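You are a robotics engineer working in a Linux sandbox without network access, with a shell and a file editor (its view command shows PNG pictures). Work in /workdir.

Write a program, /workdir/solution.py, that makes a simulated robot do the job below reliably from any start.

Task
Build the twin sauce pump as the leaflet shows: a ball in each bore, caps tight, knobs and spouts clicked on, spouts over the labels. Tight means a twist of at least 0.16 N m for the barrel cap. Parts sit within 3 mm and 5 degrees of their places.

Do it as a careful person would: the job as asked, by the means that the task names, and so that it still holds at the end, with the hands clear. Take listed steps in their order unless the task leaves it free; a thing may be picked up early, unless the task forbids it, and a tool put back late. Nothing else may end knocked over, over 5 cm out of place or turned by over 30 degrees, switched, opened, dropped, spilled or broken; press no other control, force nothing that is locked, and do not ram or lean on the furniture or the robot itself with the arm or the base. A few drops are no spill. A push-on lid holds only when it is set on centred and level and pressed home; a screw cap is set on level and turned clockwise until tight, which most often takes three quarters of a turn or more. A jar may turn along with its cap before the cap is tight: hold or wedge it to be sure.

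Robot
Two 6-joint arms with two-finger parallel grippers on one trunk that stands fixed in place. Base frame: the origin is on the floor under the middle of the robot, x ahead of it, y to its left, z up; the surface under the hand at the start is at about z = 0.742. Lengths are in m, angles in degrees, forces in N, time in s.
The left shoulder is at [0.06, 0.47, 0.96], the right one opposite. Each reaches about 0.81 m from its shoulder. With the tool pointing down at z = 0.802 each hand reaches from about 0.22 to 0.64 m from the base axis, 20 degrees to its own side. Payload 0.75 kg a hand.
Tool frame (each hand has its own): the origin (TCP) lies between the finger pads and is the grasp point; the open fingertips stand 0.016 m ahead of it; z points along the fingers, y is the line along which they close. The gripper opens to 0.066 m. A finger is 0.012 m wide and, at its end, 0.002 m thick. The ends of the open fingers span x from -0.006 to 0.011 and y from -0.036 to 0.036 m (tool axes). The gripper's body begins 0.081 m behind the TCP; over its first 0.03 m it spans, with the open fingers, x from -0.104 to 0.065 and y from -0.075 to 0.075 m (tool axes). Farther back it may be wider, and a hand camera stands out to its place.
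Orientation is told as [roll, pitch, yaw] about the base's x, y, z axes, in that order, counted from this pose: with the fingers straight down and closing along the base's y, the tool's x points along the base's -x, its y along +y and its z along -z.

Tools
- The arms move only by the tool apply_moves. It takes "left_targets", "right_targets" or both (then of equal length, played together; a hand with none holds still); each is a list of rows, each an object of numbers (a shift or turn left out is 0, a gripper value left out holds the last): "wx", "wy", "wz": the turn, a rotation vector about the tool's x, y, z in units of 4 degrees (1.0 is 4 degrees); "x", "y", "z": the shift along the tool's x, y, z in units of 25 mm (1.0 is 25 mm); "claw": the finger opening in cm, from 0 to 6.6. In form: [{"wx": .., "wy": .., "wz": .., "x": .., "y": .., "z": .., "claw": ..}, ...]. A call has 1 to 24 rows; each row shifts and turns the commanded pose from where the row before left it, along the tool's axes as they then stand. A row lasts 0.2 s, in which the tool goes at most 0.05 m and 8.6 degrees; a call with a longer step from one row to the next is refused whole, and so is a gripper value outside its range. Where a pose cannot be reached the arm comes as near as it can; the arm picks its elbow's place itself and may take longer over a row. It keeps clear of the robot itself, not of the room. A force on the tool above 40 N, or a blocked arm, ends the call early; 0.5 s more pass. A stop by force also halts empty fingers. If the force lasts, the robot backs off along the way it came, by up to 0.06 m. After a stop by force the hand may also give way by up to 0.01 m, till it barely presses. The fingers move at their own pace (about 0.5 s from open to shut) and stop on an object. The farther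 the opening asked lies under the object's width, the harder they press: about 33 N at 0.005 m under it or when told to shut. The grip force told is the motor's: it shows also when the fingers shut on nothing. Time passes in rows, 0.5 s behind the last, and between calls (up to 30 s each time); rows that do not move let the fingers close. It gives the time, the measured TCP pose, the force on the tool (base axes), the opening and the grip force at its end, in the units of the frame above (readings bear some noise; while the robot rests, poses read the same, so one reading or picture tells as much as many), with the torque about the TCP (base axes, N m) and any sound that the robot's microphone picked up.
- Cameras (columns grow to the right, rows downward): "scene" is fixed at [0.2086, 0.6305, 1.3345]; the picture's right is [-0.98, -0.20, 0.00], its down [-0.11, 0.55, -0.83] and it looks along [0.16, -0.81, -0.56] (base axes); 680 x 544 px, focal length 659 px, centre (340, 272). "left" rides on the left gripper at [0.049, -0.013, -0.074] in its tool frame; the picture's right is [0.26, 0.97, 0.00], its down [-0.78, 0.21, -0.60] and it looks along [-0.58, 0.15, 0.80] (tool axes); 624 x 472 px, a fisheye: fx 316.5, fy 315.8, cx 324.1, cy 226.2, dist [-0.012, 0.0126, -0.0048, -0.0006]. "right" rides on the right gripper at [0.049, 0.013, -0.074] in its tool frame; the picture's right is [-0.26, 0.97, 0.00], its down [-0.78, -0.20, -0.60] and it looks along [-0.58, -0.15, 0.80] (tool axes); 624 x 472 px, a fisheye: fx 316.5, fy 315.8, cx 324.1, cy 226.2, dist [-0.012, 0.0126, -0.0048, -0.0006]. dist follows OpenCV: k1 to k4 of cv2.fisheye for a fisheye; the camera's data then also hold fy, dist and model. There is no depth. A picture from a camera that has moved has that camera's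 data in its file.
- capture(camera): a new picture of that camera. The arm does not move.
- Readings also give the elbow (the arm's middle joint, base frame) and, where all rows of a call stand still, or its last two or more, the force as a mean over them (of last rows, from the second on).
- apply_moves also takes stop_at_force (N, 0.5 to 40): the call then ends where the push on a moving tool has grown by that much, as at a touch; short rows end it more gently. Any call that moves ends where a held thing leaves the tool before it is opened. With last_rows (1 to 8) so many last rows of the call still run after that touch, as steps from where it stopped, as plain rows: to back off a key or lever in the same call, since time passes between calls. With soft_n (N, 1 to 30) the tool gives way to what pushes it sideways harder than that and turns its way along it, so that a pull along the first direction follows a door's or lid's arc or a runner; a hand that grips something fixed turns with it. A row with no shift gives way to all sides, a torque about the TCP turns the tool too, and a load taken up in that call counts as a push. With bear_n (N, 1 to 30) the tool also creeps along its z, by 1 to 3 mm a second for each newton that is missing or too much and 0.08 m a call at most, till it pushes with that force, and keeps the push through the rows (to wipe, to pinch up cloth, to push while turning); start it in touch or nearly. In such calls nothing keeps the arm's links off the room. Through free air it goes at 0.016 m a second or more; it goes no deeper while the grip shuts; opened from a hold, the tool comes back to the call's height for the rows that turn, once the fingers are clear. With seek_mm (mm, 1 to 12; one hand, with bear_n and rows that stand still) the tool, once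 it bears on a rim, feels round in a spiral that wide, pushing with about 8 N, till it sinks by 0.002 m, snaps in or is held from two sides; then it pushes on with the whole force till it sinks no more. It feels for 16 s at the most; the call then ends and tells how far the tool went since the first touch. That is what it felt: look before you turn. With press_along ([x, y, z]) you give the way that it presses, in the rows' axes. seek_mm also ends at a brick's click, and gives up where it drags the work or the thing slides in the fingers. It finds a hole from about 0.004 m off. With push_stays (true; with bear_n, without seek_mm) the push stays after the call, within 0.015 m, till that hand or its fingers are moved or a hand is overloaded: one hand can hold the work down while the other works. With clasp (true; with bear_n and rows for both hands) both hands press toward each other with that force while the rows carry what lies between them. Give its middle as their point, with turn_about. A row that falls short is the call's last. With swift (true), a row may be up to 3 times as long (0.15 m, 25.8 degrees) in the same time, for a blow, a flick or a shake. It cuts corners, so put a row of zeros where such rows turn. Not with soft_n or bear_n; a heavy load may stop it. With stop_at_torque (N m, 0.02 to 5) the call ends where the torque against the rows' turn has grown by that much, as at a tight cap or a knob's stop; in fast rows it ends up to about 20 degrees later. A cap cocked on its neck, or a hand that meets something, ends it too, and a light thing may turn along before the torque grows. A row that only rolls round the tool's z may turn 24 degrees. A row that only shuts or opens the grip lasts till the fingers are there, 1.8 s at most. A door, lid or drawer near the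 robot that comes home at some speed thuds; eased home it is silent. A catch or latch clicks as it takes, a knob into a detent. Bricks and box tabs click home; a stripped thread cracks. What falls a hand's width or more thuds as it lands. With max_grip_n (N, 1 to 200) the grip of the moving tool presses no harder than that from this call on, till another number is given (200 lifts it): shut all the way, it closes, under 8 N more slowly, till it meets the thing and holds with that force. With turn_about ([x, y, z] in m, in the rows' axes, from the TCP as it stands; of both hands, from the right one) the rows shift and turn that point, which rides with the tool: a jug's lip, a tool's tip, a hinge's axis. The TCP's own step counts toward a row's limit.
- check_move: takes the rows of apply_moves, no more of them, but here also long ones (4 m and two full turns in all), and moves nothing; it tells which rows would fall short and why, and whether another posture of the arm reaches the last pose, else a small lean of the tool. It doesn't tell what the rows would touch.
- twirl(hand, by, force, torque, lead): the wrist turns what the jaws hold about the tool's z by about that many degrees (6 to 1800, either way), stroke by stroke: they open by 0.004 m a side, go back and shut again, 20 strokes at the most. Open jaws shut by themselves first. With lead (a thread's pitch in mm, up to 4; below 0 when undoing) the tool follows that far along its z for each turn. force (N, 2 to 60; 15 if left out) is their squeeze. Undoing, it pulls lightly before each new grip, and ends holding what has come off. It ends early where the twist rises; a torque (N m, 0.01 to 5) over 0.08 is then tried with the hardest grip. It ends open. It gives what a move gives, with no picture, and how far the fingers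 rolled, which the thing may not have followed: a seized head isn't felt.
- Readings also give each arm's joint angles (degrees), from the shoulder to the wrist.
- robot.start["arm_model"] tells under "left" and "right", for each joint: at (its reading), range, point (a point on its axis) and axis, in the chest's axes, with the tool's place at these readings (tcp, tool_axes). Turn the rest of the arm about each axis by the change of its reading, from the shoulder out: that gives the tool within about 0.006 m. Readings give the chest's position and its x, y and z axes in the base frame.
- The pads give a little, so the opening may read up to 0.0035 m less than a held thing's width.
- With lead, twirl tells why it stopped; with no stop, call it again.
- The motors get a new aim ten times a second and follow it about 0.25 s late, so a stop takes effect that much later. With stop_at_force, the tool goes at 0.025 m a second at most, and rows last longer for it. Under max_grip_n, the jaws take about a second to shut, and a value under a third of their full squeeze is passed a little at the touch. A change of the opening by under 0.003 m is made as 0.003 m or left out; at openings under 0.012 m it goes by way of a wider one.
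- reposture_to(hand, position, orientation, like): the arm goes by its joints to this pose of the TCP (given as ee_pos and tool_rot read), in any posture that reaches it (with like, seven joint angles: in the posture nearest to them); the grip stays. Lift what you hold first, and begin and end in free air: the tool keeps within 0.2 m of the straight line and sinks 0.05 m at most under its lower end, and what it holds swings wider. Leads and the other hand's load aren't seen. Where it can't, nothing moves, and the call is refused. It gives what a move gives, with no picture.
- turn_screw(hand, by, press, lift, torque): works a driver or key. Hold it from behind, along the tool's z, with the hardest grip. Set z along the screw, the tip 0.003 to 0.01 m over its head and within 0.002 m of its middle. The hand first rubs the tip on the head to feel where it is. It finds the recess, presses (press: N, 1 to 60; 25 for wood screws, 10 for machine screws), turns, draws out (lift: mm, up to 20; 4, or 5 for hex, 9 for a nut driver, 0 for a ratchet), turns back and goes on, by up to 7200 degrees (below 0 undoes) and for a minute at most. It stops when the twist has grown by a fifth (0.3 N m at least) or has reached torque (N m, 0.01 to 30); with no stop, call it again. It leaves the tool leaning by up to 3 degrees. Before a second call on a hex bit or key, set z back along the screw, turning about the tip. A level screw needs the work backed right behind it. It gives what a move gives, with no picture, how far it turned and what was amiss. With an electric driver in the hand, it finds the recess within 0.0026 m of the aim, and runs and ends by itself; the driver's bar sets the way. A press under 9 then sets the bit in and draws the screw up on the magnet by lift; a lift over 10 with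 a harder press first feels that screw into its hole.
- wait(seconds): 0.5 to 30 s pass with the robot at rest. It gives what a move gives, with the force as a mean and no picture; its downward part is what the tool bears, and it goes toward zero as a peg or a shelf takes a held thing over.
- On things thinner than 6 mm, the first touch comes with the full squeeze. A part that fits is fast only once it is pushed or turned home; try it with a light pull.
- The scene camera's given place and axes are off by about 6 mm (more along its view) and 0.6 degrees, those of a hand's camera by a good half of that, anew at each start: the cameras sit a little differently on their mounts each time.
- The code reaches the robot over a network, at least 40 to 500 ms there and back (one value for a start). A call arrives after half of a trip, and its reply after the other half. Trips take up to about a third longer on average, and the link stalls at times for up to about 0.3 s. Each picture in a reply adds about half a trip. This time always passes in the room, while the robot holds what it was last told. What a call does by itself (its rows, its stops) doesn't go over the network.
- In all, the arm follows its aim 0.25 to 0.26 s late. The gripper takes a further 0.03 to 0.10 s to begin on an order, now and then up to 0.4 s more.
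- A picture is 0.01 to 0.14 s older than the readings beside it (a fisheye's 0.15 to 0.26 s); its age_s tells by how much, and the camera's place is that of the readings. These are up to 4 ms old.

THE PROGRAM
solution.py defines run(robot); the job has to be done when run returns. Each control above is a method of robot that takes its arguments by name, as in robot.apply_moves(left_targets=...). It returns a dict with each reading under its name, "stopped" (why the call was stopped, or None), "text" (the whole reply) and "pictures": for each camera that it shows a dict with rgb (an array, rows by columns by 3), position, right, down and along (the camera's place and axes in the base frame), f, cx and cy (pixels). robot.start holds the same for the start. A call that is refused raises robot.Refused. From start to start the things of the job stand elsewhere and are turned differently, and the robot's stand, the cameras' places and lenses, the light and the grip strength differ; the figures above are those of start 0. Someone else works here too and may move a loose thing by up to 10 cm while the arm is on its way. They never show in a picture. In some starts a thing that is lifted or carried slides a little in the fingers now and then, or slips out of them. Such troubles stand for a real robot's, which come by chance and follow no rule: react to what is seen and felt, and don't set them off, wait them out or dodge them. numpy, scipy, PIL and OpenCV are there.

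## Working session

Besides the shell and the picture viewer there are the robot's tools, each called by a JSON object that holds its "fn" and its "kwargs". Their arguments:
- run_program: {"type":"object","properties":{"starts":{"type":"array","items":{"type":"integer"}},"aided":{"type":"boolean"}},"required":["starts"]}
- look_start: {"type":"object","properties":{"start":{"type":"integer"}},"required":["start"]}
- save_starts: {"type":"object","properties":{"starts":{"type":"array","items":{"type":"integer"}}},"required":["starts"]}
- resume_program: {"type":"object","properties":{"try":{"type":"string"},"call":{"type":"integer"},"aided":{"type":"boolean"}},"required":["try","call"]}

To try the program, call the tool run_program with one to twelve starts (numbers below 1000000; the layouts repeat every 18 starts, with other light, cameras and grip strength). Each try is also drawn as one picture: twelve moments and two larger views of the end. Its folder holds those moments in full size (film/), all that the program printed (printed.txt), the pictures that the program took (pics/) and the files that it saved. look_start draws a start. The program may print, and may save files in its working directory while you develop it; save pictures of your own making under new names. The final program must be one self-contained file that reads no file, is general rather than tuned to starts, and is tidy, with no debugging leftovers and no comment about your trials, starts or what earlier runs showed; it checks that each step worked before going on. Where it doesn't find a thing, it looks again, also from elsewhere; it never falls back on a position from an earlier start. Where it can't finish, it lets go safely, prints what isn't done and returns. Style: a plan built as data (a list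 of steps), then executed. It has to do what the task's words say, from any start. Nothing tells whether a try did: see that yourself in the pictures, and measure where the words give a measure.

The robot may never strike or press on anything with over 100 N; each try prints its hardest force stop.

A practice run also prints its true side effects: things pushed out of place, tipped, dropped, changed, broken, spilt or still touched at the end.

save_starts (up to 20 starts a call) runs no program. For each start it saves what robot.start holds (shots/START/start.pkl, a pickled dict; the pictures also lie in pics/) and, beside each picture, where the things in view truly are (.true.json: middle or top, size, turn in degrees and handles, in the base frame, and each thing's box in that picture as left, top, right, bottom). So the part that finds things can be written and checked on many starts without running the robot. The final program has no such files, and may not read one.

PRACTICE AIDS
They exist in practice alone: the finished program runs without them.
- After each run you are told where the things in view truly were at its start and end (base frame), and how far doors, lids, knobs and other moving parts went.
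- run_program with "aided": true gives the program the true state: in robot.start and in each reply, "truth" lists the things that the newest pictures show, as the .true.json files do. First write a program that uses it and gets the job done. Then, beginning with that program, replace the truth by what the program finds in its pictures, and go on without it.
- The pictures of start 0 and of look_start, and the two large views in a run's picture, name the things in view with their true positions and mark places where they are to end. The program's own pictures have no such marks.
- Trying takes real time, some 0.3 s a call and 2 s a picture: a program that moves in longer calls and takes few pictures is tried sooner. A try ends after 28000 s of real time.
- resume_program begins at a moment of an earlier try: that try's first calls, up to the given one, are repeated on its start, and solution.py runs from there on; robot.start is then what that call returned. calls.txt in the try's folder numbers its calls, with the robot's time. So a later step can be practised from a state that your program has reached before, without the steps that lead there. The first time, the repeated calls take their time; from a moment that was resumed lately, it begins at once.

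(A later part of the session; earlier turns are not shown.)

```bash
cd /workdir; cat src/f_room.py src/g_grips.py src/h_station.py
```

```text
# ---------------------------------------------------------------------------------------------
# Keeping clear of things
# ---------------------------------------------------------------------------------------------

def box_skin(x0, x1, y0, y1, z0, z1):
    """Points on the faces of a box that is given in mm."""
    ticks = [np.linspace(a, b, int((b - a) / 15) + 2) for a, b in ((x0, x1), (y0, y1), (z0, z1))]
    points = np.stack(np.meshgrid(*ticks), -1).reshape(-1, 3)
    return points[((points == [x0, y0, z0]) | (points == [x1, y1, z1])).any(1)] * MM


def finger_skin():
    tip, shank = np.array(FINGER_TIP), np.array(FINGER_SHANK)
    levels = [tip + share * (shank - tip) for share in np.linspace(0, 1, 9)] + [np.array(FINGER_ROOT[:4])]
    return np.vstack([level[::2] + share * (level[1::2] - level[::2]) for level in levels for share in np.linspace(0, 1, 5)])


HAND_SKIN = np.vstack([box_skin(-35, 35, -75, 75, -111, -81), box_skin(-104, -35, -27, 27, -130, -81),
                       box_skin(30, 65, -30, 30, -111, -68), box_skin(-40, 40, -45, 45, -230, -111)])
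FINGER_SKIN = finger_skin()


def fingers_at(tool, opening):
    return placed(tool, np.vstack([finger(FINGER_SKIN, opening, side) for side in (-1, 1)]))


class Room:
    """What the hands must keep clear of: the table, the leaflet, posts and blocks."""

    def __init__(self, posts=(), blocks=(), leaflet=None):
        self.posts = np.array(posts).reshape(-1, 4)         # x, y, radius, top
        self.blocks = np.array(blocks).reshape(-1, 5)       # x, y, half length, half width, top
        self.leaflet = leaflet                              # the least and the greatest y that it covers

    def gap(self, points):
        """The smallest distance of these points from anything that stands on the table."""
        x, y, z = points.T[:, :, None]
        posts = self.posts[self.posts[:, 3] > z.min() - 0.03].T
        blocks = self.blocks.T
        sideways = np.hstack([np.hypot(x - posts[0], y - posts[1]) - posts[2],
                              np.maximum(np.abs(x - blocks[0]) - blocks[2], np.abs(y - blocks[1]) - blocks[3])])
        least = np.maximum(sideways, z - np.r_[posts[3], blocks[4]]).min(initial=1)
        if self.leaflet is None:
            return least
        before = (LEAFLET_FOOT - x) * np.cos(LEAFLET_LEAN) + z * np.sin(LEAFLET_LEAN)
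        return min(least, np.max([before, self.leaflet[0] - y, y - self.leaflet[1], z - LEAFLET_TOP], axis=0).min())

    def clearance(self, tool, opening):
        """The room left round the hand; its body counts as a little larger than it is."""
        body = placed(tool, HAND_SKIN)
        return min(min(self.gap(body), body[:, 2].min()) - 4 * MM, self.gap(fingers_at(tool, opening)))

    def route(self, arm, goal, load=None):
        """A path of joint angles to the goal; the load is given as points in the tool frame."""
        def room_at(tool):
            carried = placed(tool, PAD[None] if load is None else load)
            return min(self.clearance(tool, arm.opening), self.gap(carried), carried[:, 2].min())

        start, end = arm.wish, arm.joints_for(goal)
        wanted = min(15 * MM, room_at(arm.tool) - 2 * MM, room_at(goal) - 2 * MM)
        best = (-np.inf, None)
        for level in (0, *np.arange(0.28, 0.56, 0.04)):
            stops = [start, arm.lifted(start, level), arm.lifted(end, level), end] if level else [start, end]
            path = [joints for a, b in zip(stops, stops[1:]) if np.abs(a - b).max() > 1e-3 for joints in arm.swing(a, b)]
            checked = path + [(a + b) / 2 for a, b in zip(path, path[1:])]
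            least = min((room_at(arm.tool_at(joints)) for joints in checked), default=1)
            if least >= wanted:
                return path or [end]
            best = max(best, (least, path), key=lambda pair: pair[0])
        if best[0] < min(wanted, 2 * MM):
            raise Trouble(f"the {arm.name} arm has no free way")
        return best[1]


# ---------------------------------------------------------------------------------------------
# Choosing how to hold a part
# ---------------------------------------------------------------------------------------------

HEADINGS = np.arange(0, 360, 15) * DEG
LEANS = np.array([0, 10, -10, 18, -18, 26, -26, 33, -33, 40, 46]) * DEG
LOOK_BACK = 50 * MM         # so far back from its grip the hand looks at a part before it takes it
LIFT = 28 * MM


@dataclass(eq=False)
class Part:
    kind: Kind
    pose: np.ndarray
    built: bool = False

    @property
    def place(self):
        return placed(self.pose, self.kind.grip * Z)

    @property
    def tilt(self):
        return angle(self.pose[:3, 2], Z)


@dataclass
class Transfer:
    """A way to take a part and to bring it to a pose."""
    cost: float
    arm: Arm
    part: Part
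    grip: np.ndarray        # the tool's pose in the part's frame
    goal: np.ndarray


def grip_on(kind, heading, lean):
    return pointing(kind.grip * Z, heading, lean) @ pose(-HOLD)


def gape(kind, room_beside=6 * MM):
    return min(kind.width + 2 * room_beside, WIDEST)


def backed(tool, distance):
    return tool @ pose(-distance * Z)


def effort(arm, room, kind, tool, rise):
    """How awkward it is to hold a part at a tool pose, to rise from it and to back off; inf if impossible."""
    slack = min(arm.slack(frame) for frame in (tool, raised(tool, rise), backed(tool, LOOK_BACK)))
    if slack < 0 or fingers_at(tool, kind.width)[:, 2].min() < 0.8 * MM:
        return np.inf
    clearance = min(room.clearance(frame, gape(kind)) for frame in (tool, backed(tool, LOOK_BACK)))
    if clearance < 1 * MM:
        return np.inf
    rolls = np.abs(arm.joints_for(tool)[[3, 5]])
    return (max(0, 12 - clearance / MM) / 6) ** 2 + (max(0, 14 - slack / DEG) / 12) ** 2 + rolls @ [0.3, 0.1]


def grip_fits(kind, grip):
    """Whether the fingers stay clear of the rest of the part."""
    return Room(kind.shape.posts(pose()), leaflet=None).clearance(grip, kind.width + 7 * MM) > 2.5 * MM


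def best_transfer(arm, room, part, goal, rise, strokes=(0,)):
    """The easiest way for an arm to bring an upright part to the goal, or None.

    There it has to rise by the given height, and to turn the part by each of the strokes.
    """
    kind, best = part.kind, None
    for lean in LEANS:
        strain = (abs(lean) / (22 * DEG)) ** 2
        if best and strain >= best.cost:
            break
        grips = [grip_on(kind, heading, lean) for heading in HEADINGS]
        taking = np.array([effort(arm, room, kind, part.pose @ grip, LIFT) for grip in grips])
        if taking.min() == np.inf:
            continue
        setting = np.array([effort(arm, room, kind, goal @ grip, rise) for grip in grips])
        for stroke in strokes:
            setting += [np.inf if arm.slack(goal @ spun(stroke * Z) @ grip) < 0 else 0 for grip in grips]
        if kind is SPOUT:
            taking += [0 if grip_fits(kind, grip) else np.inf for grip in grips]
            first = second = (taking + setting).argmin()
        else:
            first, second = taking.argmin(), setting.argmin()
        cost = strain + taking[first] + setting[second]
        if cost < (best.cost if best else np.inf):
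            best = Transfer(cost, arm, part, grips[first], goal @ spun((HEADINGS[second] - HEADINGS[first]) * Z))
    return best


# ---------------------------------------------------------------------------------------------
# The station as the robot knows it
# ---------------------------------------------------------------------------------------------

HOLDER_X, HOLDER_Y, STAND_TOP, HOLDER_TOP = 120 * MM, 245 * MM, 12 * MM, 33 * MM
FIXED_POSTS = [post for side in (-1, 1) for post in (
    (BARREL_X * MM, side * SIDE_Y * MM, 18 * MM, BARREL_TOP * MM),
    (OUTLET_X * MM, side * SIDE_Y * MM, 15.5 * MM, 35 * MM),
    (OUTLET_X * MM, side * SIDE_Y * MM, 12.5 * MM, OUTLET_TOP * MM),
    (HOLDER_X, side * HOLDER_Y, 19 * MM, HOLDER_TOP))]
# The pump's plate, the two stands, and the next station's things.
FIXED_BLOCKS = [(0, 0, 0.055, 0.09, 0.006), (0.122, 0.195, 0.023, 0.073, STAND_TOP), (0.122, -0.195, 0.023, 0.073, STAND_TOP),
                (0, -0.6, 0.4, 0.26, 0.08)]
TRUNK_FRONT, TRUNK_TOP = 0.123, -0.128      # the edge of the robot's own platform, from a shoulder
# Poses of the left hand (the right one mirrors them). Lookouts: x, y in the base frame, heading,
# lean. Pump views: heading from the line of the arm, lean, roll, distance. Survey: x, y on the mat.
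LOOKOUTS = [(0.30, 0.13, -10, 10), (0.36, 0.10, -35, 18), (0.28, 0.04, 0, 25), (0.38, 0.22, -50, 15)]
PUMP_VIEWS = [(0, 20, 0, 0.28), (25, 25, 0, 0.26), (55, 30, 0, 0.26), (30, 20, -60, 0.24), (0, 15, -80, 0.24),
              (0, 45, 0, 0.30), (-35, 30, 0, 0.24), (-10, 20, 70, 0.24), (0, 5, 0, 0.22)]
SURVEY = [(-0.14, 0.08), (-0.14, 0.24), (0.02, 0.26), (0.17, 0.25), (0.17, 0.08)]


class Station:
    """The two arms, the parts and the free room between them."""

    def __init__(self, robot):
        self.arms = [Arm(robot, name) for name in ("left", "right")]
        self.parts, self.views = [], []
        self.leaflet = (-0.3, 0.3)
        self.working = None

    def room(self, *without):
        posts = [post for part in self.parts if part not in without for post in part.kind.shape.posts(part.pose)]
        if not self.parts:
            posts = [(HOLDER_X, side * HOLDER_Y, 10 * MM, STAND_TOP + PLUNGER.height) for side in (-1, 1)]
        shoulder = max((arm.base for arm in self.arms if arm.sightings), key=lambda base: base[0])
        trunk = (shoulder[0] - 0.2, 0, 0.2 + TRUNK_FRONT, 1, shoulder[2] + TRUNK_TOP)
        return Room(FIXED_POSTS + posts, FIXED_BLOCKS + [trunk], self.leaflet)

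    def park(self, arm):
        rest = pointing(arm.base * [1, 1, 0] + [0.21, -arm.side * 0.05, 0.28], 0)
        if len(arm.sightings):
            arm.travel(self.room().route(arm, rest))
        else:
            arm.travel(arm.swing(arm.joints, arm.joints_for(rest)))

    def go(self, arm, goal, held=None):
        """Moves a hand through free air, with the other one out of its way."""
        if self.working not in (None, arm):
            self.park(self.working)
        self.working = arm
        load = placed(arm.load, held.kind.shape.skin) if held else None
        arm.travel(self.room(held).route(arm, goal, load), rest=3)

    def vantage(self, arm, target, distance, heading, lean=0.0, roll=0.0):
        """A free pose that looks at the target, leaning as little more as needed; or None."""
        room = self.room()
        for more in np.arange(0, 45, 5) * DEG:
            goal = arm.facing(target, distance, heading, lean + more, roll)
            if arm.slack(goal) > 2 * DEG and room.clearance(goal, arm.opening) > 0.02 and placed(goal, PAD)[2] > 0.04:
                return goal
        return None

    def sight_pump(self, arm, view, guess, spread):
        view.locate(arm.tool_at(view.joints), arm.mount())
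        fit = fit_shape(PUMP, guess, [view], spread, (10, 8, 6, 4, 3, 2, 2))
        if fit.match < 0.72 or fit.count < 280:
            return False
        arm.sightings.append((view.joints, view.camera, fit))
        arm.calibrate()
        return True

    def find_pump(self, arm):
        """Finds the hand's fingers and then the pump, from lookouts high above the table."""
        views = []
        for x, y, heading, lean in LOOKOUTS:
            goal = pointing([x, arm.side * y, 0.27], arm.side * heading * DEG, lean * DEG)
            arm.travel(arm.swing(arm.joints, arm.joints_for(goal)), rest=3)
            views.append(arm.look())
            if len(views) < 2:
                continue
            arm.fingers = fit_fingers([arm.first_picture] + [view.picture for view in views], arm.nominal_mount)
            arm.errors[12:18] = between(arm.fingers.pose, pose())
            found = []
            for view in views:
                view.locate(view.tool, arm.mount())
                found.append((*find_labels(view, np.array([0.4, 0, 0.005]), 0.22, np.arange(-14, 15, 2) * DEG), view))
            for merit, guess, view in sorted(found, key=lambda entry: -entry[0]):
                if arm.fingers.match > 0.6 and merit > 0.2 and self.sight_pump(arm, view, guess, spread_of(20, 6)):
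                    return
        raise Trouble(f"the {arm.name} camera does not find the pump")

    def calibrate(self, arm):
        """Looks at the pump from many sides, and then over the arm's half of the mat."""
        self.find_pump(arm)
        self.working, views = arm, []
        middle = 30 * MM * Z
        wishes = [(middle, distance, arm.heading(middle) + arm.side * heading * DEG, lean * DEG, arm.side * roll * DEG)
                  for heading, lean, roll, distance in PUMP_VIEWS]
        wishes += [(np.array([x, arm.side * y, 0]), 0.33, -arm.side * 10 * DEG) for x, y in SURVEY]
        for wish in wishes:
            goal = self.vantage(arm, *wish)
            if goal is None:
                continue
            self.go(arm, goal)
            views.append(arm.look())
            guess = pose()
            if len(arm.sightings) < 4:
                merit, found = find_labels(views[-1], np.array([-0.047, 0, 0.005]), 0.05, np.arange(-8, 9, 2) * DEG)
                guess = found if merit > 0.3 else guess
            self.sight_pump(arm, views[-1], guess, spread_of(12, 4))
        if len(arm.sightings) < 5:
            raise Trouble(f"the {arm.name} camera does not see the pump well enough")
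        for view in views:
            view.locate(arm.tool_at(view.joints), arm.mount())
        self.views += views
        self.park(arm)
        self.working = None
```

```bash
cd /workdir; cat build.py; cat dev/hook.py dev/x3.py dev/x4.py dev/x5.py
```

```text
import sys,glob,pickle,base64,zlib
parts=[open(f).read() for f in sorted(glob.glob('/workdir/src/*.py'))]
open('/workdir/dev/sol.py','w').write(''.join(parts))
extra=[]
for a in sys.argv[1:]:
    if '@' in a:
        run,label=a.split('@'); L=pickle.load(open(glob.glob(f'/workdir/runs/{run}*/log.pkl')[0],'rb'))
        d=[s for s in L['snaps'] if str(s['label'])==label][-1]; print('resume',glob.glob(f'/workdir/runs/{run}*')[0].split('/')[-1],'call',d['call'])
        extra.append('SNAP=%r\n'%base64.b64encode(zlib.compress(pickle.dumps(d))).decode())
    else: extra.append(open('/workdir/dev/'+a).read())
open('/workdir/solution.py','w').write(''.join(parts+extra))

# ======================= dev only =======================
import pickle, time, base64, zlib
np.set_printoptions(precision=2, suppress=True, linewidth=200)
LOG=dict(calls=[],looks=[],notes=[],snaps=[],first=0)
SNAP=None
class Rec:
    def __init__(s,r):
        s.r=r; s.start=r.start; s.Refused=r.Refused; s.shots=0; s.truth=r.start.get('truth')
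        if SNAP:
            s.snap=pickle.loads(zlib.decompress(base64.b64decode(SNAP))); s.start=s.snap['start']; LOG['first']=s.snap['call']
        LOG['start']={**s.start,'pictures':{h:{k:v for k,v in p.items() if k!='rgb'} for h,p in s.start['pictures'].items()}}
        LOG['start0']=LOG['start']; LOG['pictures0']=None if SNAP else s.start['pictures']
    def __getattr__(s,n):
        f=getattr(s.r,n)
        def g(**kw):
            out=f(**kw)
            d={k:v for k,v in out.items() if k!='pictures'}
            if out.get('truth'): s.truth=out['truth']
            if n=='capture':
                s.shots+=1; d['cam']={k:v for k,v in out['pictures'][kw['camera']].items() if k!='rgb'}; d['shot']=s.shots
            LOG['calls'].append((n,kw,d)); return out
        return g
TAG=['']
_look=Arm.look
def _logged(self):
    v=_look(self)
    LOG['looks'].append(dict(tag=TAG[0],hand=self.name,call=LOG['first']+len(LOG['calls']),shot=self.robot.shots,joints=self.joints.copy(),tool=v.tool.copy(),mount=self.mount(),opening=self.opening,cam=LOG['calls'][-1][2]['cam'],
        load=None if self.load is None else self.load.copy(),truth=LOG['calls'][-1][2].get('truth')))
    v.shot=self.robot.shots
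    return v
Arm.look=_logged
def note(*a,**k): LOG['notes'].append((LOG['first']+len(LOG['calls']),a,k))
def save(): pickle.dump(LOG,open('log.pkl','wb'))
KINDS_={k.name:k for k in [BALL,SPOUT,PLUNGER,SPRING,KNOB,*CAPS.values(),*COLLARS.values()]}
ARMKEYS=('errors','bias','lead','wish','aim','read','joints','opening','load')
def snap(st,label,**extra):
    import copy
    d=dict(label=label,call=LOG['first']+len(LOG['calls']),start=LOG['start'],extra=copy.deepcopy(extra),leaflet=st.leaflet,working=st.arms.index(st.working) if st.working else None,
        arms=[{k:copy.deepcopy(getattr(a,k)) for k in ARMKEYS} for a in st.arms],
        parts=[{**copy.deepcopy({k:v for k,v in vars(p).items() if k!='kind'}),'kind':p.kind.name} for p in st.parts])
    LOG['snaps'].append(d)
def restore(st,d):
    for a,s in zip(st.arms,d['arms']): a.wish=s['joints']; vars(a).update(s); a.sightings=[None]*9
    st.leaflet=d['leaflet']; st.working=None if d['working'] is None else st.arms[d['working']]
    st.parts=[Part(**{**p,'kind':KINDS_[p['kind']]}) for p in d['parts']]
    return d['extra']
def origin_of(T):
    pl=np.array([t['centre'] for t in T if t['name']=='plunger']); m=pl.mean(0)
    if len(pl)<2: m=pl[0]-[0,0.245*np.sign(pl[0][1]),0]
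    return np.array([m[0]-0.12,m[1],0.742])
def run(robot):
    robot=Rec(robot)
    try: work(robot)
    finally: save()

def truth_parts(st,T,O):
    names={'valve ball':BALL,'plunger':PLUNGER,'return spring':SPRING,'plunger knob':KNOB,'spout':SPOUT}
    for t in T:
        c=np.array(t['centre'])-O; k=names.get(t['name'])
        if k is None:
            votes=[]
            for v in st.views:
                px=v.project(c+[0.009,0,t['size'][2]/2])
                if v.shows(px): r,y=colours(v.rgb); votes.append(int(r[int(px[1]),int(px[0])])-int(y[int(px[1]),int(px[0])]))
            k=(CAPS if 'cap' in t['name'] else COLLARS)['red' if sum(votes)>0 else 'yellow']
        if k is SPOUT:
            best=None
            for s in(-1,1):
                for yaw in np.arange(0,360,20)*DEG:
                    R=turn(yaw*Z)@aligning(np.array([-0.1,s*0.77,-0.63]),Z); F=pose(c-R@np.array([-15,0,21.6])*MM,R)
                    vs=sorted(st.views,key=lambda v:np.linalg.norm(v.eye-c)+(not v.shows(v.project(c))))[:4]
                    m=np.nanmean([likeness(k,F,np.zeros((1,3)),v)[0] for v in vs])
                    if best is None or m>best[0]: best=(m,F,vs)
            f=fit_shape(k.shape,best[1],best[2],spread_of(4,10),(8,6,4,3,2,2)); print('%.2f'%f.match,end=' '); st.parts.append(Part(k,f.pose))
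        else: st.parts.append(Part(k,pose(np.r_[c[:2],t['foot_top_z'][0]-0.742])))
def work(robot):
    st=Station(robot); TAG[0]='cal'
    st.park(st.arms[1])
    for a in st.arms: st.calibrate(a); note('errors',a.name,a.errors.copy()); print(len(a.sightings),end=' ')
    T={(t['name'],tuple(np.round(t['centre'],2))):t for L in [robot.start['truth']]+[l['truth'] for l in LOG['looks']] for t in L}
    O=origin_of(robot.start['truth']); truth_parts(st,list(T.values()),O); st.leaflet=(-0.21,0.255)
    print(len(st.parts)); snap(st,'ready',O=O)

def extra_text(arm):
    keep=[l for l in arm.reply['text'].split('\n') if not l.startswith(('time_s','left_','right_','chest','left joints','right joints'))]
    return ' | '.join(keep)
def say(arm,what,point=None):
    p=placed(arm.tool,HOLD) if arm.load is None else (arm.tool@arm.load)[:3,3]
    print(' ',what,(p/MM).round(1),'w%.1f g%.0f'%(arm.opening/MM,arm.reply[arm.name+'_grasp_force']),'dz %.1f'%((arm.tool[2,3]-arm.tool_at(arm.wish)[2,3])/MM),extra_text(arm))
def truth_near(robot,O,name,p):
    T=[t for t in robot.truth or [] if name.split()[-1] in t['name'] and ('knob' in name)==('knob' in t['name'])]
    if not T: return None
    t=min(T,key=lambda t:np.linalg.norm(np.array(t['centre'])-O-p)); return '%s z%s tilt %s yaw %s'%((np.array(t['centre'])-O)/MM,(np.array(t['foot_top_z'])-0.742)/MM,t['tilt'],t['yaw'])
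def shot(arm,tag): TAG[0]=tag; return arm.look()
def take(st,t):
    arm,part=t.arm,t.part; k=part.kind; tool=part.pose@t.grip
    arm.jaws(gape(k)); st.go(arm,backed(tool,LOOK_BACK)); shot(arm,'over '+k.name)
    arm.descend(backed(tool,10*MM),HOLD); arm.glide(tool,11*MM)
    e=(placed(arm.tool,HOLD)-placed(tool,HOLD))/MM
    arm.jaws(0,k.squeeze); arm.load=inverse(t.grip); print(k.name,arm.name,'lean %.0f'%(angle(tool[:3,2],-Z)/DEG),'miss',e); say(arm,'shut')
    arm.glide(raised(tool,LIFT)); shot(arm,'held '+k.name)
def hover(st,t,z):
    arm=t.arm; goal=raised(t.goal,z-t.goal[2,3])@t.grip; point=arm.load[:3,3]
    st.go(arm,raised(goal,17*MM),t.part); shot(arm,'hover '+t.part.kind.name); arm.descend(goal,point); say(arm,'hover')
def down(arm,d,pace=8*MM):
    arm.glide(raised(arm.tool_at(arm.wish),-d),pace)
def sink(arm,lowest,step=4*MM):
    while True:
        z=(arm.tool@arm.load)[2,3]
        if z<lowest: return
        down(arm,step)
        if z-(arm.tool@arm.load)[2,3]<step*0.4: say(arm,'touch'); return
def release(st,t,rise=30*MM,more=10*MM):
    arm=t.arm; t.part.pose=arm.tool@arm.load
    arm.jaws(t.part.kind.width+more); arm.load=None; say(arm,'open')
    arm.wish=arm.joints; arm.glide(raised(arm.tool,rise),8*MM); shot(arm,'left '+t.part.kind.name); print('  truth',truth_near(arm.robot,ORIGIN[0],t.part.kind.name,t.part.place))
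def choose(st,kind,goal,rise,**kw):
    ts=[best_transfer(a,st.room(p),p,goal,rise,**kw) for p in st.parts if p.kind is kind and not p.built for a in st.arms]
    return min([t for t in ts if t],key=lambda t:t.cost)
def peer(st,arm,target,tag,dist=0.13):
    g=st.vantage(arm,target,dist,arm.heading(target),5*DEG)
    if g is not None: st.go(arm,g); shot(arm,tag)
ORIGIN=[None]
def ball(st,x,y,top):
    goal=pose(np.array([x,y,top])*MM); t=choose(st,BALL,goal,25*MM); take(st,t); hover(st,t,goal[2,3]+6*MM); down(t.arm,6*MM); release(st,t,more=6*MM); st.parts.remove(t.part)
def right_up(st,part,l1,l2,G):
    u=part.pose[:3,2]; best=None; room=st.room(part); hold=placed(part.pose,13*MM*Z)
    for a in st.arms:
        for lean in(l1,l1-10,l1-20):
            head=np.arctan2(-u[1],-u[0]); tool=pointing(hold,head,lean*DEG)@pose(-HOLD); grip=inverse(part.pose)@tool
            c=effort(a,room,part.kind,tool,LIFT)+(l1-lean)/5
            if c==np.inf: continue
            for h in HEADINGS:
                for dx in(0,0.03,0.06):
                    F=pointing(hold+dx*X,h,-l2*DEG)@pose(-HOLD)@inverse(grip); F=raised(F,-placed(F,SPOUT_SHAPE.skin)[:,2].min()); c2=c+effort(a,room,part.kind,raised(F@grip,-6*MM),LIFT)+dx*20
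                    if room.gap(placed(F,SPOUT_SHAPE.skin))<0.025: continue
                    if c2<(best.cost if best else np.inf): best=Transfer(c2,a,part,grip,F)
    t=best; arm=t.arm; take(st,t); u=t.goal[:3,2]; tau=angle(u,Z); print('  tilt',tau/DEG)
    hover(st,t,t.goal[2,3]+4*MM); down(arm,5*MM); arm.jaws(0,G); say(arm,'down'); shot(arm,'down'); print('  truth',truth_near(arm.robot,ORIGIN[0],'spout',part.place))
    axis=unit(np.cross(u,Z)); c=t.goal[:3,3]+16*MM*unit(np.cross(axis,np.cross(axis,Z)*0+u)*-1); c=min([c,2*t.goal[:3,3]-c],key=lambda p:p[2]); tool=t.goal@t.grip; h0=placed(tool,HOLD)
    path=[]
    for a in np.linspace(0,tau-8*DEG,10)[1:]:
        p=c+turn(axis*a)@(h0-c); path.append(arm.joints_for(pose(p-h0-2*MM*Z)@tool))
    arm.follow(path,rest=1); say(arm,'rolled'); shot(arm,'rolled'); print('  truth',truth_near(arm.robot,ORIGIN[0],'spout',part.place))
    release(st,t,LIFT,12*MM); part.pose=pose(c)@spun(axis*tau)@pose(-c)@t.goal
    F=part.pose; F=pose(F[:3,3]*[1,1,0],aligning(F[:3,2],Z)@F[:3,:3]); arm.jaws(WIDEST); peer(st,arm,F[:3,3]+15*MM*Z,'upright'); v=arm.look()
    sh=np.stack(np.meshgrid(*[np.arange(-20,21,2)*MM]*2,[0]),-1).reshape(-1,3); res=[]
    for yaw in np.arange(0,360,10)*DEG:
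        m=np.nan_to_num(likeness(SPOUT,F@spun(yaw*Z),sh,v)); res.append((m.max(),pose(sh[m.argmax()])@F@spun(yaw*Z)))
    m,F=max(res,key=lambda r:r[0]); f=fit_shape(SPOUT_SHAPE,F,[v],spread_of((3,3,0.3),(0.5,0.5,10))); print('  fit',m,f.match,f.pose[:3,3]/MM,np.arctan2(f.pose[1,0],f.pose[0,0])/DEG); part.pose=f.pose
def push(arm,forces):
    for f in forces: arm.press(arm.tool@arm.load@[0,0,0,1]@np.eye(4)[:,:3],-f*Z); say(arm,'press %d'%f)
def spout(st,y,*a):
    goal=pose(np.array([OUTLET_X,y,36])*MM); p=min([p for p in st.parts if p.kind is SPOUT and not p.built],key=lambda p:abs(p.place[1]-y*4*MM))
    right_up(st,p,*a); snap(st,'up%d'%y,O=ORIGIN[0]); t=min([t for t in[best_transfer(a,st.room(p),p,goal,25*MM) for a in st.arms] if t],key=lambda t:t.cost); take(st,t); hover(st,t,52*MM); sink(t.arm,20*MM,3*MM)
    push(t.arm,(4,8,12,16,20,24,28,0)); release(st,t,45*MM); p.built=True
def work(robot):
    st=Station(robot); ex=restore(st,robot.snap); ORIGIN[0]=ex['O']
    for y,a in((50,(40,36,4)),(-50,(30,36,2))): spout(st,y,*a); snap(st,'spout%d'%y,**ex)

object.__setattr__(PLUNGER,'grip',78*MM)
def take(st,t):
    arm,part=t.arm,t.part; k=part.kind; tool=part.pose@t.grip
    arm.jaws(gape(k)); st.go(arm,backed(tool,LOOK_BACK)); shot(arm,'over '+k.name)
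    arm.descend(backed(tool,10*MM),HOLD); arm.glide(tool,11*MM)
    e=(placed(arm.tool,HOLD)-placed(tool,HOLD))/MM
    arm.jaws(0,k.squeeze); L=inverse(arm.tool)@part.pose; L=pose(-placed(L,k.grip*Z)[1]*Y)@L; arm.load=L; t.grip=inverse(L); print(k.name,arm.name,'lean %.0f'%(angle(tool[:3,2],-Z)/DEG),'miss',e); say(arm,'shut')
    arm.glide(raised(tool,LIFT)); shot(arm,'held '+k.name)
def lag(arm): return arm.tool[2,3]-arm.tool_at(arm.wish)[2,3]
def sink(arm,lowest,step=6*MM,limit=5*MM):
    while (arm.tool_at(arm.wish)@arm.load)[2,3]>lowest+0.1*MM:
        down(arm,min(step,(arm.tool_at(arm.wish)@arm.load)[2,3]-lowest)); say(arm,'sink')
        if lag(arm)>limit: return False
    return True
def plunger(st,y):
    goal=pose(np.array([BARREL_X,y,30])*MM); p=[p for p in st.parts if p.kind is PLUNGER and p.pose[1,3]*y>0][0]; t=min([t for t in [best_transfer(a,st.room(p),p,goal,75*MM) for a in st.arms] if t],key=lambda t:t.cost); arm=t.arm
    take(st,t); hover(st,t,90*MM); shot(arm,'above'); sink(arm,32*MM,10*MM)
    release(st,t,55*MM); t.part.built=True; t.part.pose=goal
    arm.jaws(WIDEST); peer(st,arm,np.array([BARREL_X,y,130])*MM,'peer'); print('  truth',truth_near(arm.robot,ORIGIN[0],'plunger',goal[:3,3]))
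def cap(st,y):
    kind=CAPS['red' if y>0 else 'yellow']; goal=pose(np.array([BARREL_X,y,78])*MM)
    rods=[p for p in st.parts if p.kind is PLUNGER and p.built and abs(p.pose[1,3]-y*MM)<0.01]
    ts=[best_transfer(a,st.room(p,*rods),p,goal,95*MM,(-60*DEG,)) for p in st.parts if p.kind is kind for a in st.arms]; t=min([t for t in ts if t],key=lambda t:t.cost); arm=t.arm
    take(st,t); hover(st,t,156*MM); shot(arm,'above'); sink(arm,120*MM); shot(arm,'through'); sink(arm,92*MM,14*MM); arm.trim(arm.load[:3,3]); sink(arm,60*MM,3*MM); shot(arm,'on'); print('  truth',truth_near(arm.robot,ORIGIN[0],'cap',goal[:3,3]))
    t.part.pose=arm.tool@arm.load; t.part.built=True; return t


def tr(robot,name):
    return [(np.round((np.array(t['centre'])-ORIGIN[0])/MM).tolist(),t['yaw'],t['tilt']) for t in robot.truth if name in t['name'] and np.hypot(*(np.array(t['centre'])-ORIGIN[0])[:2])<0.07]

def onrod(st,kind,z,x=24.3,y=-50.3):
    goal=pose(np.array([x,y,z])*MM); near=[p for p in st.parts if p.built and np.linalg.norm(p.pose[:2,3]-goal[:2,3])<0.01]
    ts=[best_transfer(a,st.room(p,*near),p,goal,0.175-goal[2,3]) for p in st.parts if p.kind is kind and not p.built for a in st.arms]; t=min([t for t in ts if t],key=lambda t:t.cost); arm=t.arm
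    take(st,t); hover(st,t,157*MM); shot(arm,'above'); sink(arm,z*MM,8*MM if kind is not KNOB else 3*MM); shot(arm,'on')
    if kind is KNOB: push(arm,(4,8,12,16,20,24,0))
    release(st,t,0.16-z*MM); t.part.built=True; t.part.pose=goal
def work(robot):
    st=Station(robot); ex=restore(st,robot.snap); ORIGIN[0]=ex['O']; arm=st.arms[1]
    arm.jaws(60*MM); arm.load=None; arm.bias[3:]=0; arm.glide(raised(arm.tool,90*MM))
    for p in st.parts:
        if p.kind is CAPS['yellow']: p.pose=pose(np.array([24,-50,74])*MM)
    onrod(st,SPRING,92); onrod(st,COLLARS['yellow'],128); snap(st,'collar',**ex); onrod(st,KNOB,135); snap(st,'knob',**ex)
    arm.jaws(WIDEST); g=arm.facing(np.array([24,-50,120])*MM,0.16,0.9,45*DEG); st.go(arm,g); shot(arm,'end')
    print([tr(robot,n) for n in ('spring','collar','knob','plunger')])
```

```bash
cd /workdir; cat dev/lg.py dev/lay.py dev/t34.py dev/r34.sh dev/t30.py dev/ut.py; ls dev runs
```

```text
from sol import *
import pickle,glob,ut,time
np.set_printoptions(precision=2,suppress=True,linewidth=220)
class FR: pass
class Run:
    def __init__(s,name):
        s.dir=sorted(glob.glob(f'/workdir/runs/{name}*' if name[-1]!='/' else f'/workdir/runs/{name[:-1]}'))[0]; s.L=pickle.load(open(s.dir+'/log.pkl','rb'))
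        s.files=sorted([f for f in glob.glob(s.dir+'/pics/*.png')],key=lambda f:int(f.split('/')[-1].split('_')[0]))
        s.files=s.files[len(s.files)-sum(c[0]=='capture' for c in s.L['calls']):]
        s.looks=s.L['looks']; s.calls=s.L['calls']; s.notes=s.L['notes']
    def arm(s,h):
        r=FR(); r.start=s.L.get('start0',s.L['start']); a=Arm(r,h)
        for n,x,k in s.notes:
            if x[0]=='errors' and x[1]==h: a.errors=x[2]
        return a
    def pic(s,l): return {**l['cam'],'rgb':cv2.imread(s.files[l['shot']-1])[:,:,::-1].copy()}
    def view(s,l,arm=None):
        if arm is None: return View(s.pic(l),l['tool'],l['mount'],l['opening'],l['joints'])
        return View(s.pic(l),arm.tool_at(l['joints']),arm.mount(),l['opening'],l['joints'])
def bgr(v,g=0.75): return np.ascontiguousarray((255*(v.rgb[:,:,::-1]/255.)**g).astype(np.uint8))
def crop(v,centre,half,out=400,shapes=(),g=0.75):
    c=v.project(centre); s=out/2/(half*316/np.linalg.norm(centre-v.eye))
    M=np.array([[s,0,out/2-s*c[0]],[0,s,out/2-s*c[1]]]); im=cv2.warpAffine(bgr(v,g),M,(out,out),flags=cv2.INTER_CUBIC)
    for sh,fr in shapes:
        p,_=sh.outline(placed(inverse(fr),v.eye)); px=v.project(placed(fr,p)); ok=v.shows(px)
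        for q,o in zip(px*s+M[:,2],ok): cv2.circle(im,(int(round(q[0]*4)),int(round(q[1]*4))),4,(0,255,0) if o else (255,128,0),-1,cv2.LINE_AA,2)
    return im
def rows_to(frame,rows):
    out=[]
    for r in rows:
        frame=frame@nudge(np.array([r.get(k,0)*0.025 for k in 'xyz']+[r.get(k,0)*4*DEG for k in('wx','wy','wz')])); out.append(frame)
    return out
def trace(R,h):
    a=R.arm(h); aim=a.aim; out=[]
    for i,(n,kw,d) in enumerate(R.calls):
        if h+'_targets' in kw:
            fr=rows_to(aim,kw[h+'_targets']); aim=fr[-1]; a.note(d)
            out.append((i,a.solve(aim),a.joints.copy(),d,len(fr)))
            if d['stopped']: aim=a.read
    return out
def arms007(name):
    R=Run(name); E=pickle.load(open('/workdir/dev/E007.pkl','rb')); A={}
    for h in('left','right'): A[h]=R.arm(h); A[h].errors=E[name,h]
    return R,A
def groups(name,tag):
    R,A=arms007(name); G={}
    for l in R.looks:
        if l['tag']==tag: G.setdefault(tuple(l['truth'][1]),(l['truth'][0],[]))[1].append(R.view(l,A[l['hand']]))
    return [(np.array(c),t,vs) for c,(t,vs) in G.items()]
def mosaic(vs,z=0,xr=(-0.3,0.32),yr=(-0.42,0.42),res=0.001,grid=0.05):
    xs=np.arange(xr[1],xr[0],-res); ys=np.arange(yr[1],yr[0],-res); P=np.stack(np.meshgrid(xs,ys,[z],indexing='ij'),-1)[:,:,0]
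    best=np.zeros(P.shape[:2]); im=np.zeros(P.shape,np.uint8)
    for v in vs:
        px=v.project(P); d=np.linalg.norm(P-v.eye,axis=2); q=v.shows(px)*(v.eye[2]/d)**3/d
        c=cv2.remap(bgr(v),px[...,0].astype(np.float32),px[...,1].astype(np.float32),cv2.INTER_CUBIC); im[q>best]=c[q>best]; best=np.maximum(best,q)
    for x in np.arange(np.ceil(xr[0]/grid)*grid,xr[1],grid):
        for y in np.arange(np.ceil(yr[0]/grid)*grid,yr[1],grid): cv2.drawMarker(im,(int(round((yr[1]-y)/res)),int(round((xr[1]-x)/res))),(0,255,0),0,5)
        cv2.putText(im,'%d'%round(x*1000),(0,int((xr[1]-x)/res)),0,0.4,(0,255,0),1)
    for y in np.arange(np.ceil(yr[0]/grid)*grid,yr[1],grid): cv2.putText(im,'%d'%round(y*1000),(int((yr[1]-y)/res)-12,im.shape[0]-4),0,0.4,(0,255,0),1)
    return im
KINDS_={k.name:k for k in [BALL,SPOUT,PLUNGER,SPRING,KNOB,*CAPS.values(),*COLLARS.values()]}
def station(R,label):
    d=[s for s in R.L['snaps'] if str(s['label'])==str(label)][-1]; r=FR(); r.start=d['start']; st=Station(r)
    for a,s in zip(st.arms,d['arms']): vars(a).update(s); a.sightings=[None]*9
    st.leaflet=d['leaflet']; st.parts=[Part(**{**p,'kind':KINDS_[p['kind']]}) for p in d['parts']]; return st
import lay
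SURVEYS={**{k:'010_start%d'%k for k in(0,3,5)},**{k:'027_start%d'%k for k in(1,2,4,6,7,8,9,12,13,14,15,16)}}
def survey(k):
    name=SURVEYS[k]; R=Run(name+'/'); A={h:R.arm(h) for h in('left','right')}
    vs=[R.view(l,A[l['hand']]) for l in R.looks if l['tag']=='cal']; O,T=lay.layout(k)
    return R,A,vs,[(t['name'],np.array(t['centre'])-O,t) for t in T]
import json,glob,numpy as np,pickle
def layout(k):
    T={}
    for f in glob.glob(f'/workdir/shots/{k}/pics/*.true.json'):
        j=json.load(open(f)); j=j if isinstance(j,list) else j.get('things',j.get('truth'))
        for t in j: T[t['name'],tuple(t['centre'])]=t
    T=list(T.values()); pl=np.array([t['centre'] for t in T if t['name']=='plunger']); m=pl.mean(0)
    if len(pl)<2: m=pl[0]-[0,0.245*np.sign(pl[0][1]),0]
    O=np.array([m[0]-0.12,m[1],0.742]); return O,T
if __name__=='__main__':
    for k in range(18):
        O,T=layout(k); P=np.array([t['centre'] for t in T])-O
        d=np.linalg.norm(P[:,None,:2]-P[None,:,:2],axis=2)+np.eye(len(P)); r=np.array([max(t['size'][:2])/2 if t['name']!='spout' else 0.025 for t in T]); g=d-r-r[:,None]
        print(k,len(T),O[:2].round(2),'gap %d'%(g.min()*1000),' '.join('%s(%d,%d%s)'%(t['name'].split()[-1],p[0]*1000,p[1]*1000,' t%d'%t['tilt'] if t['tilt'] not in(0,129) else '') for t,p in zip(T,P) if t['name']!='plunger' and (p[0]>0.15 or p[0]<-0.175 or abs(p[1])>0.28 or t['tilt'] not in (0,129))))
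from lg import *
import sys
ORDER=[*CAPS.values(),*COLLARS.values(),KNOB,SPOUT,SPRING,BALL]; N={'ball':4,'spring':2,'knob':2,'spout':2}
for k in map(int,sys.argv[1:]):
    R,A,vs,T=survey(k); t0=time.time(); lf=find_leaflet(vs); print(k,end='')
    x,y=GRID[...,0],GRID[...,1]
    free=(x>-0.215)&(np.abs(y)<0.322)&~((np.abs(x)<0.06)&(np.abs(y)<0.095))&~((np.abs(x-0.121)<0.028)&(np.abs(np.abs(y)-0.196)<0.078))&~((x>0.183)&(y>lf[0]-0.006)&(y<lf[1]+0.006))
    for kd in ORDER:
        n=N.get(kd.name,1); res=[]
        for p in likely_places(kd,vs,free,n+3):
            c=p+kd.shape.middle[2]*Z; best=best_views(vs,c,0.7*kd.shape.span,4 if kd is SPOUT else 7)
            m,F=locate(kd,[pose(p)@r for r in kd.rests],best,*((21*MM,3*MM) if kd is SPOUT else (8*MM,1*MM))); c=placed(F,kd.shape.middle)
            tt=min(T,key=lambda t:np.linalg.norm((t[1]-c)[:2])); d=np.linalg.norm((tt[1]-c)[:2])/MM
            res.append((m,F,'%.2f:%s'%(m,('%.1f'%d if tt[0].split()[-1]==kd.name.split()[-1] else tt[0].split()[-1]) if d<15 else '(%d,%d)'%(c[0]/MM,c[1]/MM))))
        res.sort(key=lambda r:-r[0]); res=[r for i,r in enumerate(res) if all(np.linalg.norm(placed(r[1],kd.shape.middle)-placed(q[1],kd.shape.middle))>kd.shape.span*1.2 for q in res[:i])]; print('  ',kd.name,' '.join(r[2] for r in res[:n]),'|',' '.join(r[2] for r in res[n:n+1]),end=';')
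        for m,F,_ in res[:n]:
            for px,py,r,top in kd.shape.posts(F): free&=np.hypot(x-px,y-py)>r+5*MM
    print(' t=%.0f'%(time.time()-t0))
(python3 t34.py 0 1 2 3 4 5 6 7 > /tmp/a.txt & python3 t34.py 8 9 12 13 14 15 16 > /tmp/b.txt; wait; cat /tmp/a.txt /tmp/b.txt | sed 's/  */ /g; s/red /r/g; s/yellow /y/g; s/ |;/;/g; s/0\././g')
from lg import *
import sys
R=Run(sys.argv[1]); ims=[];lab=[]
for l in R.looks:
    v=R.view(l); ims.append(bgr(v)); lab.append(l['tag'])
a,b=(int(x) for x in sys.argv[2:4]) if len(sys.argv)>2 else (0,99)
ut.sheet(ims[a:b],3,'/workdir/tmp/a.png',0.8,True,lab[a:b])
print(lab)
import pickle,numpy as np,cv2
def load(run):
    return pickle.load(open(f'/workdir/runs/{run}/log.pkl','rb'))
def caps(L,tag=None):
    return [e for e in L['log'] if e['kind']=='cap' and (tag is None or e['tag']==tag)]
def img(e): return e['pictures'][e['hand']]['rgb'][:,:,::-1].copy()
def sheet(ims,cols,path,scale=1,flip=False,labels=None):
    out=[]
    for i,im in enumerate(ims):
        im=np.ascontiguousarray(im[::-1,::-1] if flip else im)
        if scale!=1: im=cv2.resize(im,None,fx=scale,fy=scale,interpolation=cv2.INTER_CUBIC if scale>1 else cv2.INTER_AREA)
        im=im.copy(); cv2.putText(im,str(i if labels is None else labels[i]),(5,18),0,0.55,(0,255,0),2); out.append(im)
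    H=max(o.shape[0] for o in out); W=max(o.shape[1] for o in out)
    out=[cv2.copyMakeBorder(o,0,H-o.shape[0],0,W-o.shape[1],cv2.BORDER_CONSTANT) for o in out]
    while len(out)%cols: out.append(out[0]*0)
    cv2.imwrite(path,np.vstack([np.hstack(out[i:i+cols]) for i in range(0,len(out),cols)]))
from scipy.spatial.transform import Rotation as Rot
class Cam:
    def __init__(s,pic,p=None,R=None):
        s.pic=pic; s.p=np.array(pic['position'],float) if p is None else p
        if R is None:
            R=np.stack([pic['right'],pic['down'],pic['along']],1); u,_,vt=np.linalg.svd(R); R=u@vt
        s.R=R; s.f=np.array([pic['f'],pic.get('fy',pic['f'])]); s.c=np.array([pic['cx'],pic['cy']]); s.k=pic.get('dist')
    def moved(s,x):
        return Cam(s.pic,s.p+x[:3],Rot.from_rotvec(x[3:6]).as_matrix()@s.R)
    def proj(s,P):
        q=(np.asarray(P,float)-s.p)@s.R
        if s.k is None: return q[...,:2]/q[...,2:]*s.f+s.c
        r=np.hypot(q[...,0],q[...,1])+1e-12; t=np.arctan2(r,q[...,2]); t2=t*t;k=s.k
        td=t*(1+t2*(k[0]+t2*(k[1]+t2*(k[2]+t2*k[3]))))
        return q[...,:2]*(td/r)[...,None]*s.f+s.c
    def ray(s,uv):
        m=(np.asarray(uv,float)-s.c)/s.f
        if s.k is None: q=np.concatenate([m,np.ones_like(m[...,:1])],-1)
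        else:
            td=np.linalg.norm(m,axis=-1)+1e-12; t=td.copy();k=s.k
            for _ in range(6):
                t2=t*t; t=td/(1+t2*(k[0]+t2*(k[1]+t2*(k[2]+t2*k[3]))))
            q=np.concatenate([m*(np.sin(t)/td)[...,None],np.cos(t)[...,None]],-1)
        d=q@s.R.T; return d/np.linalg.norm(d,axis=-1,keepdims=True)
    def onz(s,uv,z):
        d=s.ray(uv); return s.p+d*((z-s.p[2])/d[...,2])[...,None]
def top(cam,z,xr,yr,res=0.001):
    xs=np.arange(xr[1],xr[0],-res); ys=np.arange(yr[1],yr[0],-res)
    X,Y=np.meshgrid(xs,ys,indexing='ij'); uv=cam.proj(np.stack([X,Y,X*0+z],-1)).astype(np.float32)
    return cv2.remap(cam.pic['rgb'][:,:,::-1].copy(),uv[...,0],uv[...,1],cv2.INTER_CUBIC)
def cam(e): return Cam(e['pictures'][e['hand']])
def grid(im,xr,yr,res,step):
    for x in np.arange(np.ceil(xr[0]/step)*step,xr[1],step):
        r=int(round((xr[1]-x)/res)); cv2.line(im,(0,r),(8,r),(0,255,0),1); cv2.putText(im,'%.2f'%x,(10,r+4),0,0.35,(0,255,0),1)
    for y in np.arange(np.ceil(yr[0]/step)*step,yr[1],step):
        c=int(round((yr[1]-y)/res)); cv2.line(im,(c,im.shape[0]-8),(c,im.shape[0]),(0,255,0),1); cv2.putText(im,'%.2f'%y,(c-14,im.shape[0]-10),0,0.35,(0,255,0),1)
    return im
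R0=np.diag([-1.,1,-1])
def RR(rpy): return Rot.from_euler('xyz',rpy,degrees=True).as_matrix()@R0
def rotv(v): return Rot.from_rotvec(v).as_matrix()
class Kin:
    def __init__(s,st,h):
        m=st['arm_model'][h]; k=[0,1,3,4,5,6]; c=np.array(st['chest position'])
        s.q0=np.radians(m['at'])[k]; s.pt=np.array(m['point'])[k]+c; s.ax=np.array(m['axis'])[k]; s.ax/=np.linalg.norm(s.ax,axis=1)[:,None]
        s.p0=np.array(m['tcp'])+c; u,_,vt=np.linalg.svd(np.array(m['tool_axes']).T); s.R0=u@vt
    def fk(s,q,full=False):
        R=np.eye(3); t=np.zeros(3); A=[];P=[]
        for i in range(6):
            A.append(R@s.ax[i]); P.append(R@s.pt[i]+t)
            Ri=rotv(s.ax[i]*(q[i]-s.q0[i])); t=t+R@(s.pt[i]-Ri@s.pt[i]); R=R@Ri
        p=R@s.p0+t; R=R@s.R0
        if not full: return p,R
        A=np.array(A);P=np.array(P); return p,R,np.vstack([np.cross(A,p-P).T,A.T]),A,P
    def ik(s,p,R,q):
        q=q.copy()
        for _ in range(20):
            p1,R1,J,_,_=s.fk(q,True); e=np.r_[p-p1,Rot.from_matrix(R@R1.T).as_rotvec()]
            q+=np.linalg.solve(J,e)
            if np.abs(e).max()<1e-8: break
        return q
def qread(e,h): return np.radians(e[h+'_joint angles'])[[0,1,3,4,5,6]]
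def pose(e,h): return np.array(e[h+'_ee_pos']),RR(e[h+'_tool_rot'])
def sideview(c,base,rr,zr,res=0.0001,axis=np.array([0,0,1.]),tick=0.005):
    d=c.p-base; d=d-axis*(d@axis); d/=np.linalg.norm(d); u=np.cross(axis,d)
    Z,U=np.meshgrid(np.arange(zr[1],zr[0],-res),np.arange(-rr,rr,res),indexing='ij')
    uv=c.proj(base+U[...,None]*u+Z[...,None]*axis).astype(np.float32)
    im=cv2.remap(c.pic['rgb'][:,:,::-1].copy(),uv[...,0],uv[...,1],cv2.INTER_CUBIC)
    for z in np.arange(np.ceil(zr[0]/tick)*tick,zr[1],tick):
        for x in np.arange(-np.floor(rr/tick)*tick,rr,tick):
            cv2.circle(im,(int(round((x+rr)/res)),int(round((zr[1]-z)/res))),1,(0,255,0),-1)
        cv2.putText(im,'%d'%round(z*1000),(0,int((zr[1]-z)/res)+4),0,0.35,(0,255,0),1)
    return im
dev:
D14.npy
D16.npy
E007.pkl
M.pkl
P.pkl
P0.pkl
S.pkl
SP.pkl
base.py
e1.py
e2.py
e3.py
fit0.py
hook.py
lay.py
lg.py
pf.py
r34.sh
sol.py
t1.py
t10.py
t11.py
t12.py
t13.py
t14.py
t15.py
t16.py
t17.py
t18.py
t19.py
t2.py
t20.py
t21.py
t22.py
t23.py
t24.py
t25.py
t26.py
t27.py
t2b.py
t3.py
t30.py
t31.py
t32.py
t33.py
t34.py
t35.py
t4.py
t5.py
t6.py
t7.py
t8.py
t9.py
ut.py
v1.py
v2.py
x1.py
x2.py
x3.py
x4.py
x5.py

runs:
002_start1
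003_start0
004_start0
005_start1
005_start10
005_start2
006_start0
007_start0
007_start5
007_start9
008_start0
008_start5
009_start0
009_start5
010_start0
010_start3
010_start5
011_start0
012_start0
013_start0
014_start0
015_start0
016_start0
017_start0
018_start0
019_start0
020_start0
021_start0
022_start0
023_start0
024_start0
025_start0
026_start0
027_start1
027_start12
027_start13
027_start14
027_start15
027_start16
027_start2
027_start4
027_start6
027_start7
027_start8
027_start9
```

View /workdir/start0/pics/000_scene.png

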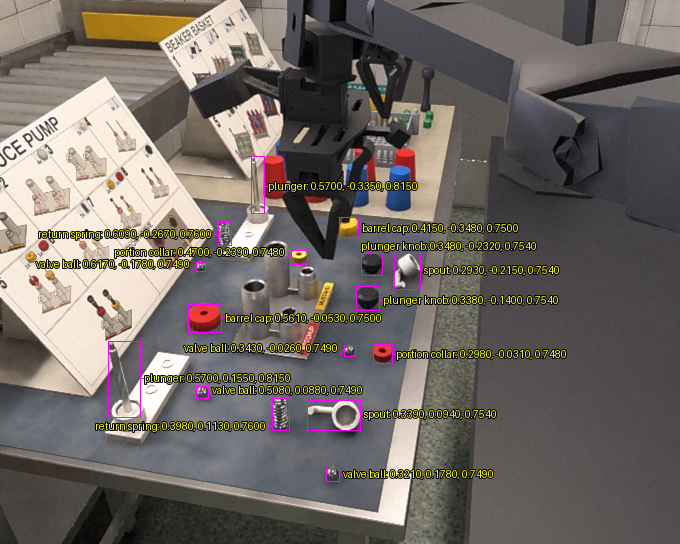

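```bash
cd /workdir/dev; python3 t30.py 026; cat ../runs/026_start0/printed.txt | tail -60; ls ../runs/026_start0
```

```text
['over spring', 'held spring', 'hover spring', 'above', 'on', 'left spring', 'over yellow collar', 'held yellow collar', 'hover yellow collar', 'above', 'on', 'left yellow collar', 'over knob', 'held knob', 'hover knob', 'above', 'on', 'left knob', 'end']
spring right lean 10 miss [-0.47  0.57 -1.96]
  shut [ 159.  -176.7    0. ] w17.8 g10 dz -2.9 
  hover [ 24.4 -50.1 158.5] w17.8 g10 dz 1.5 
  sink [ 24.4 -51.1 150.8] w17.8 g10 dz 1.8 
  sink [ 24.2 -51.4 143.2] w17.8 g10 dz 2.2 
  sink [ 24.9 -50.6 134.7] w17.8 g10 dz 1.7 
  sink [ 24.7 -50.8 127.3] w17.8 g10 dz 2.3 
  sink [ 25.4 -50.2 119.9] w17.8 g10 dz 2.9 
  sink [ 25.6 -50.1 111. ] w17.8 g10 dz 2.0 
  sink [ 25.5 -50.  103.1] w17.8 g10 dz 2.1 
  sink [ 25.4 -50.2  94.4] w17.8 g10 dz 1.4 
  sink [ 25.3 -50.9  92.9] w17.8 g10 dz 0.9 
  open [ 25.7 -50.3 111.4] w27.7 g0 dz 0.4 
  truth [ 25. -51. 109.] z[ 91. 127.] tilt 0 yaw 177.0
yellow collar right lean 0 miss [-0.6   0.25  0.4 ]
  shut [  20.2 -149.2    0. ] w23.2 g19 dz -0.1 
  hover [ 23.8 -50.4 158.5] w23.2 g20 dz 1.6 
  sink [ 24.6 -49.9 149.5] w23.2 g19 dz 0.6 
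  sink [ 24.6 -50.5 140.7] w23.2 g20 dz -0.3 
  sink [ 25.2 -50.1 134.1] w23.2 g19 dz 1.1 
  sink [ 25.4 -49.9 129.2] w23.2 g20 dz 1.2 
  open [ 24.9 -50.4 135.1] w34.2 g0 dz 0.7 
  truth [ 25. -50. 133.] z[127. 139.] tilt 0 yaw 105.0
knob right lean 0 miss [-1.03 -0.41 -0.78]
  shut [-112.2  -49.8   -0. ] w31.9 g33 dz -0.9 
  hover [ 24.3 -50.6 154.3] w31.9 g32 dz -2.7 
  sink [ 23.4 -51.2 151.6] w31.9 g33 dz -2.4 
  sink [ 23.5 -50.9 150.6] w31.9 g33 dz -0.4 
  sink [ 24.2 -50.  148. ] w31.9 g33 dz 0.0 
  sink [ 24.2 -50.2 145.5] w31.9 g33 dz 0.5 
  sink [ 24.6 -49.9 143.9] w31.9 g33 dz 1.9 
  sink [ 25.1 -49.3 143.8] w31.9 g33 dz 4.9 
  sink [ 25.6 -49.2 143.6] w31.8 g33 dz 7.6 
  press 4 [ 25.5 -49.2 143.6] w31.8 g33 dz 7.6 
  press 8 [ 25.3 -49.3 143.6] w31.8 g32 dz 7.6 
  press 12 [ 25.5 -49.2 143.4] w31.8 g33 dz 7.4 
  press 16 [ 25.2 -49.5 142.7] w31.8 g32 dz 6.7 heard: snap
  press 20 [ 25.3 -49.4 142.6] w31.8 g32 dz 6.6 
  press 24 [ 25.7 -49.3 142.2] w31.8 g33 dz 6.3 
  press 0 [ 25.7 -48.9 142.2] w31.8 g32 dz 6.3 
  open [ 24.6 -49.5 155.3] w43.8 g0 dz 6.3 
  truth [ 24. -50. 155.] z[143. 168.] tilt 0 yaw -78.0
[[([25.0, -51.0, 109.0], 177.0, 0)], [([24.0, -50.0, 133.0], 105.0, 0)], [([24.0, -50.0, 155.0], -78.0, 0)], [([25.0, 50.0, 91.0], 80.0, 0), ([24.0, -50.0, 91.0], 105.0, 0), ([24.0, -50.0, 155.0], -78.0, 0)]]
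calls.txt
film
film.png
log.pkl
pics
printed.txt
solution.py
```

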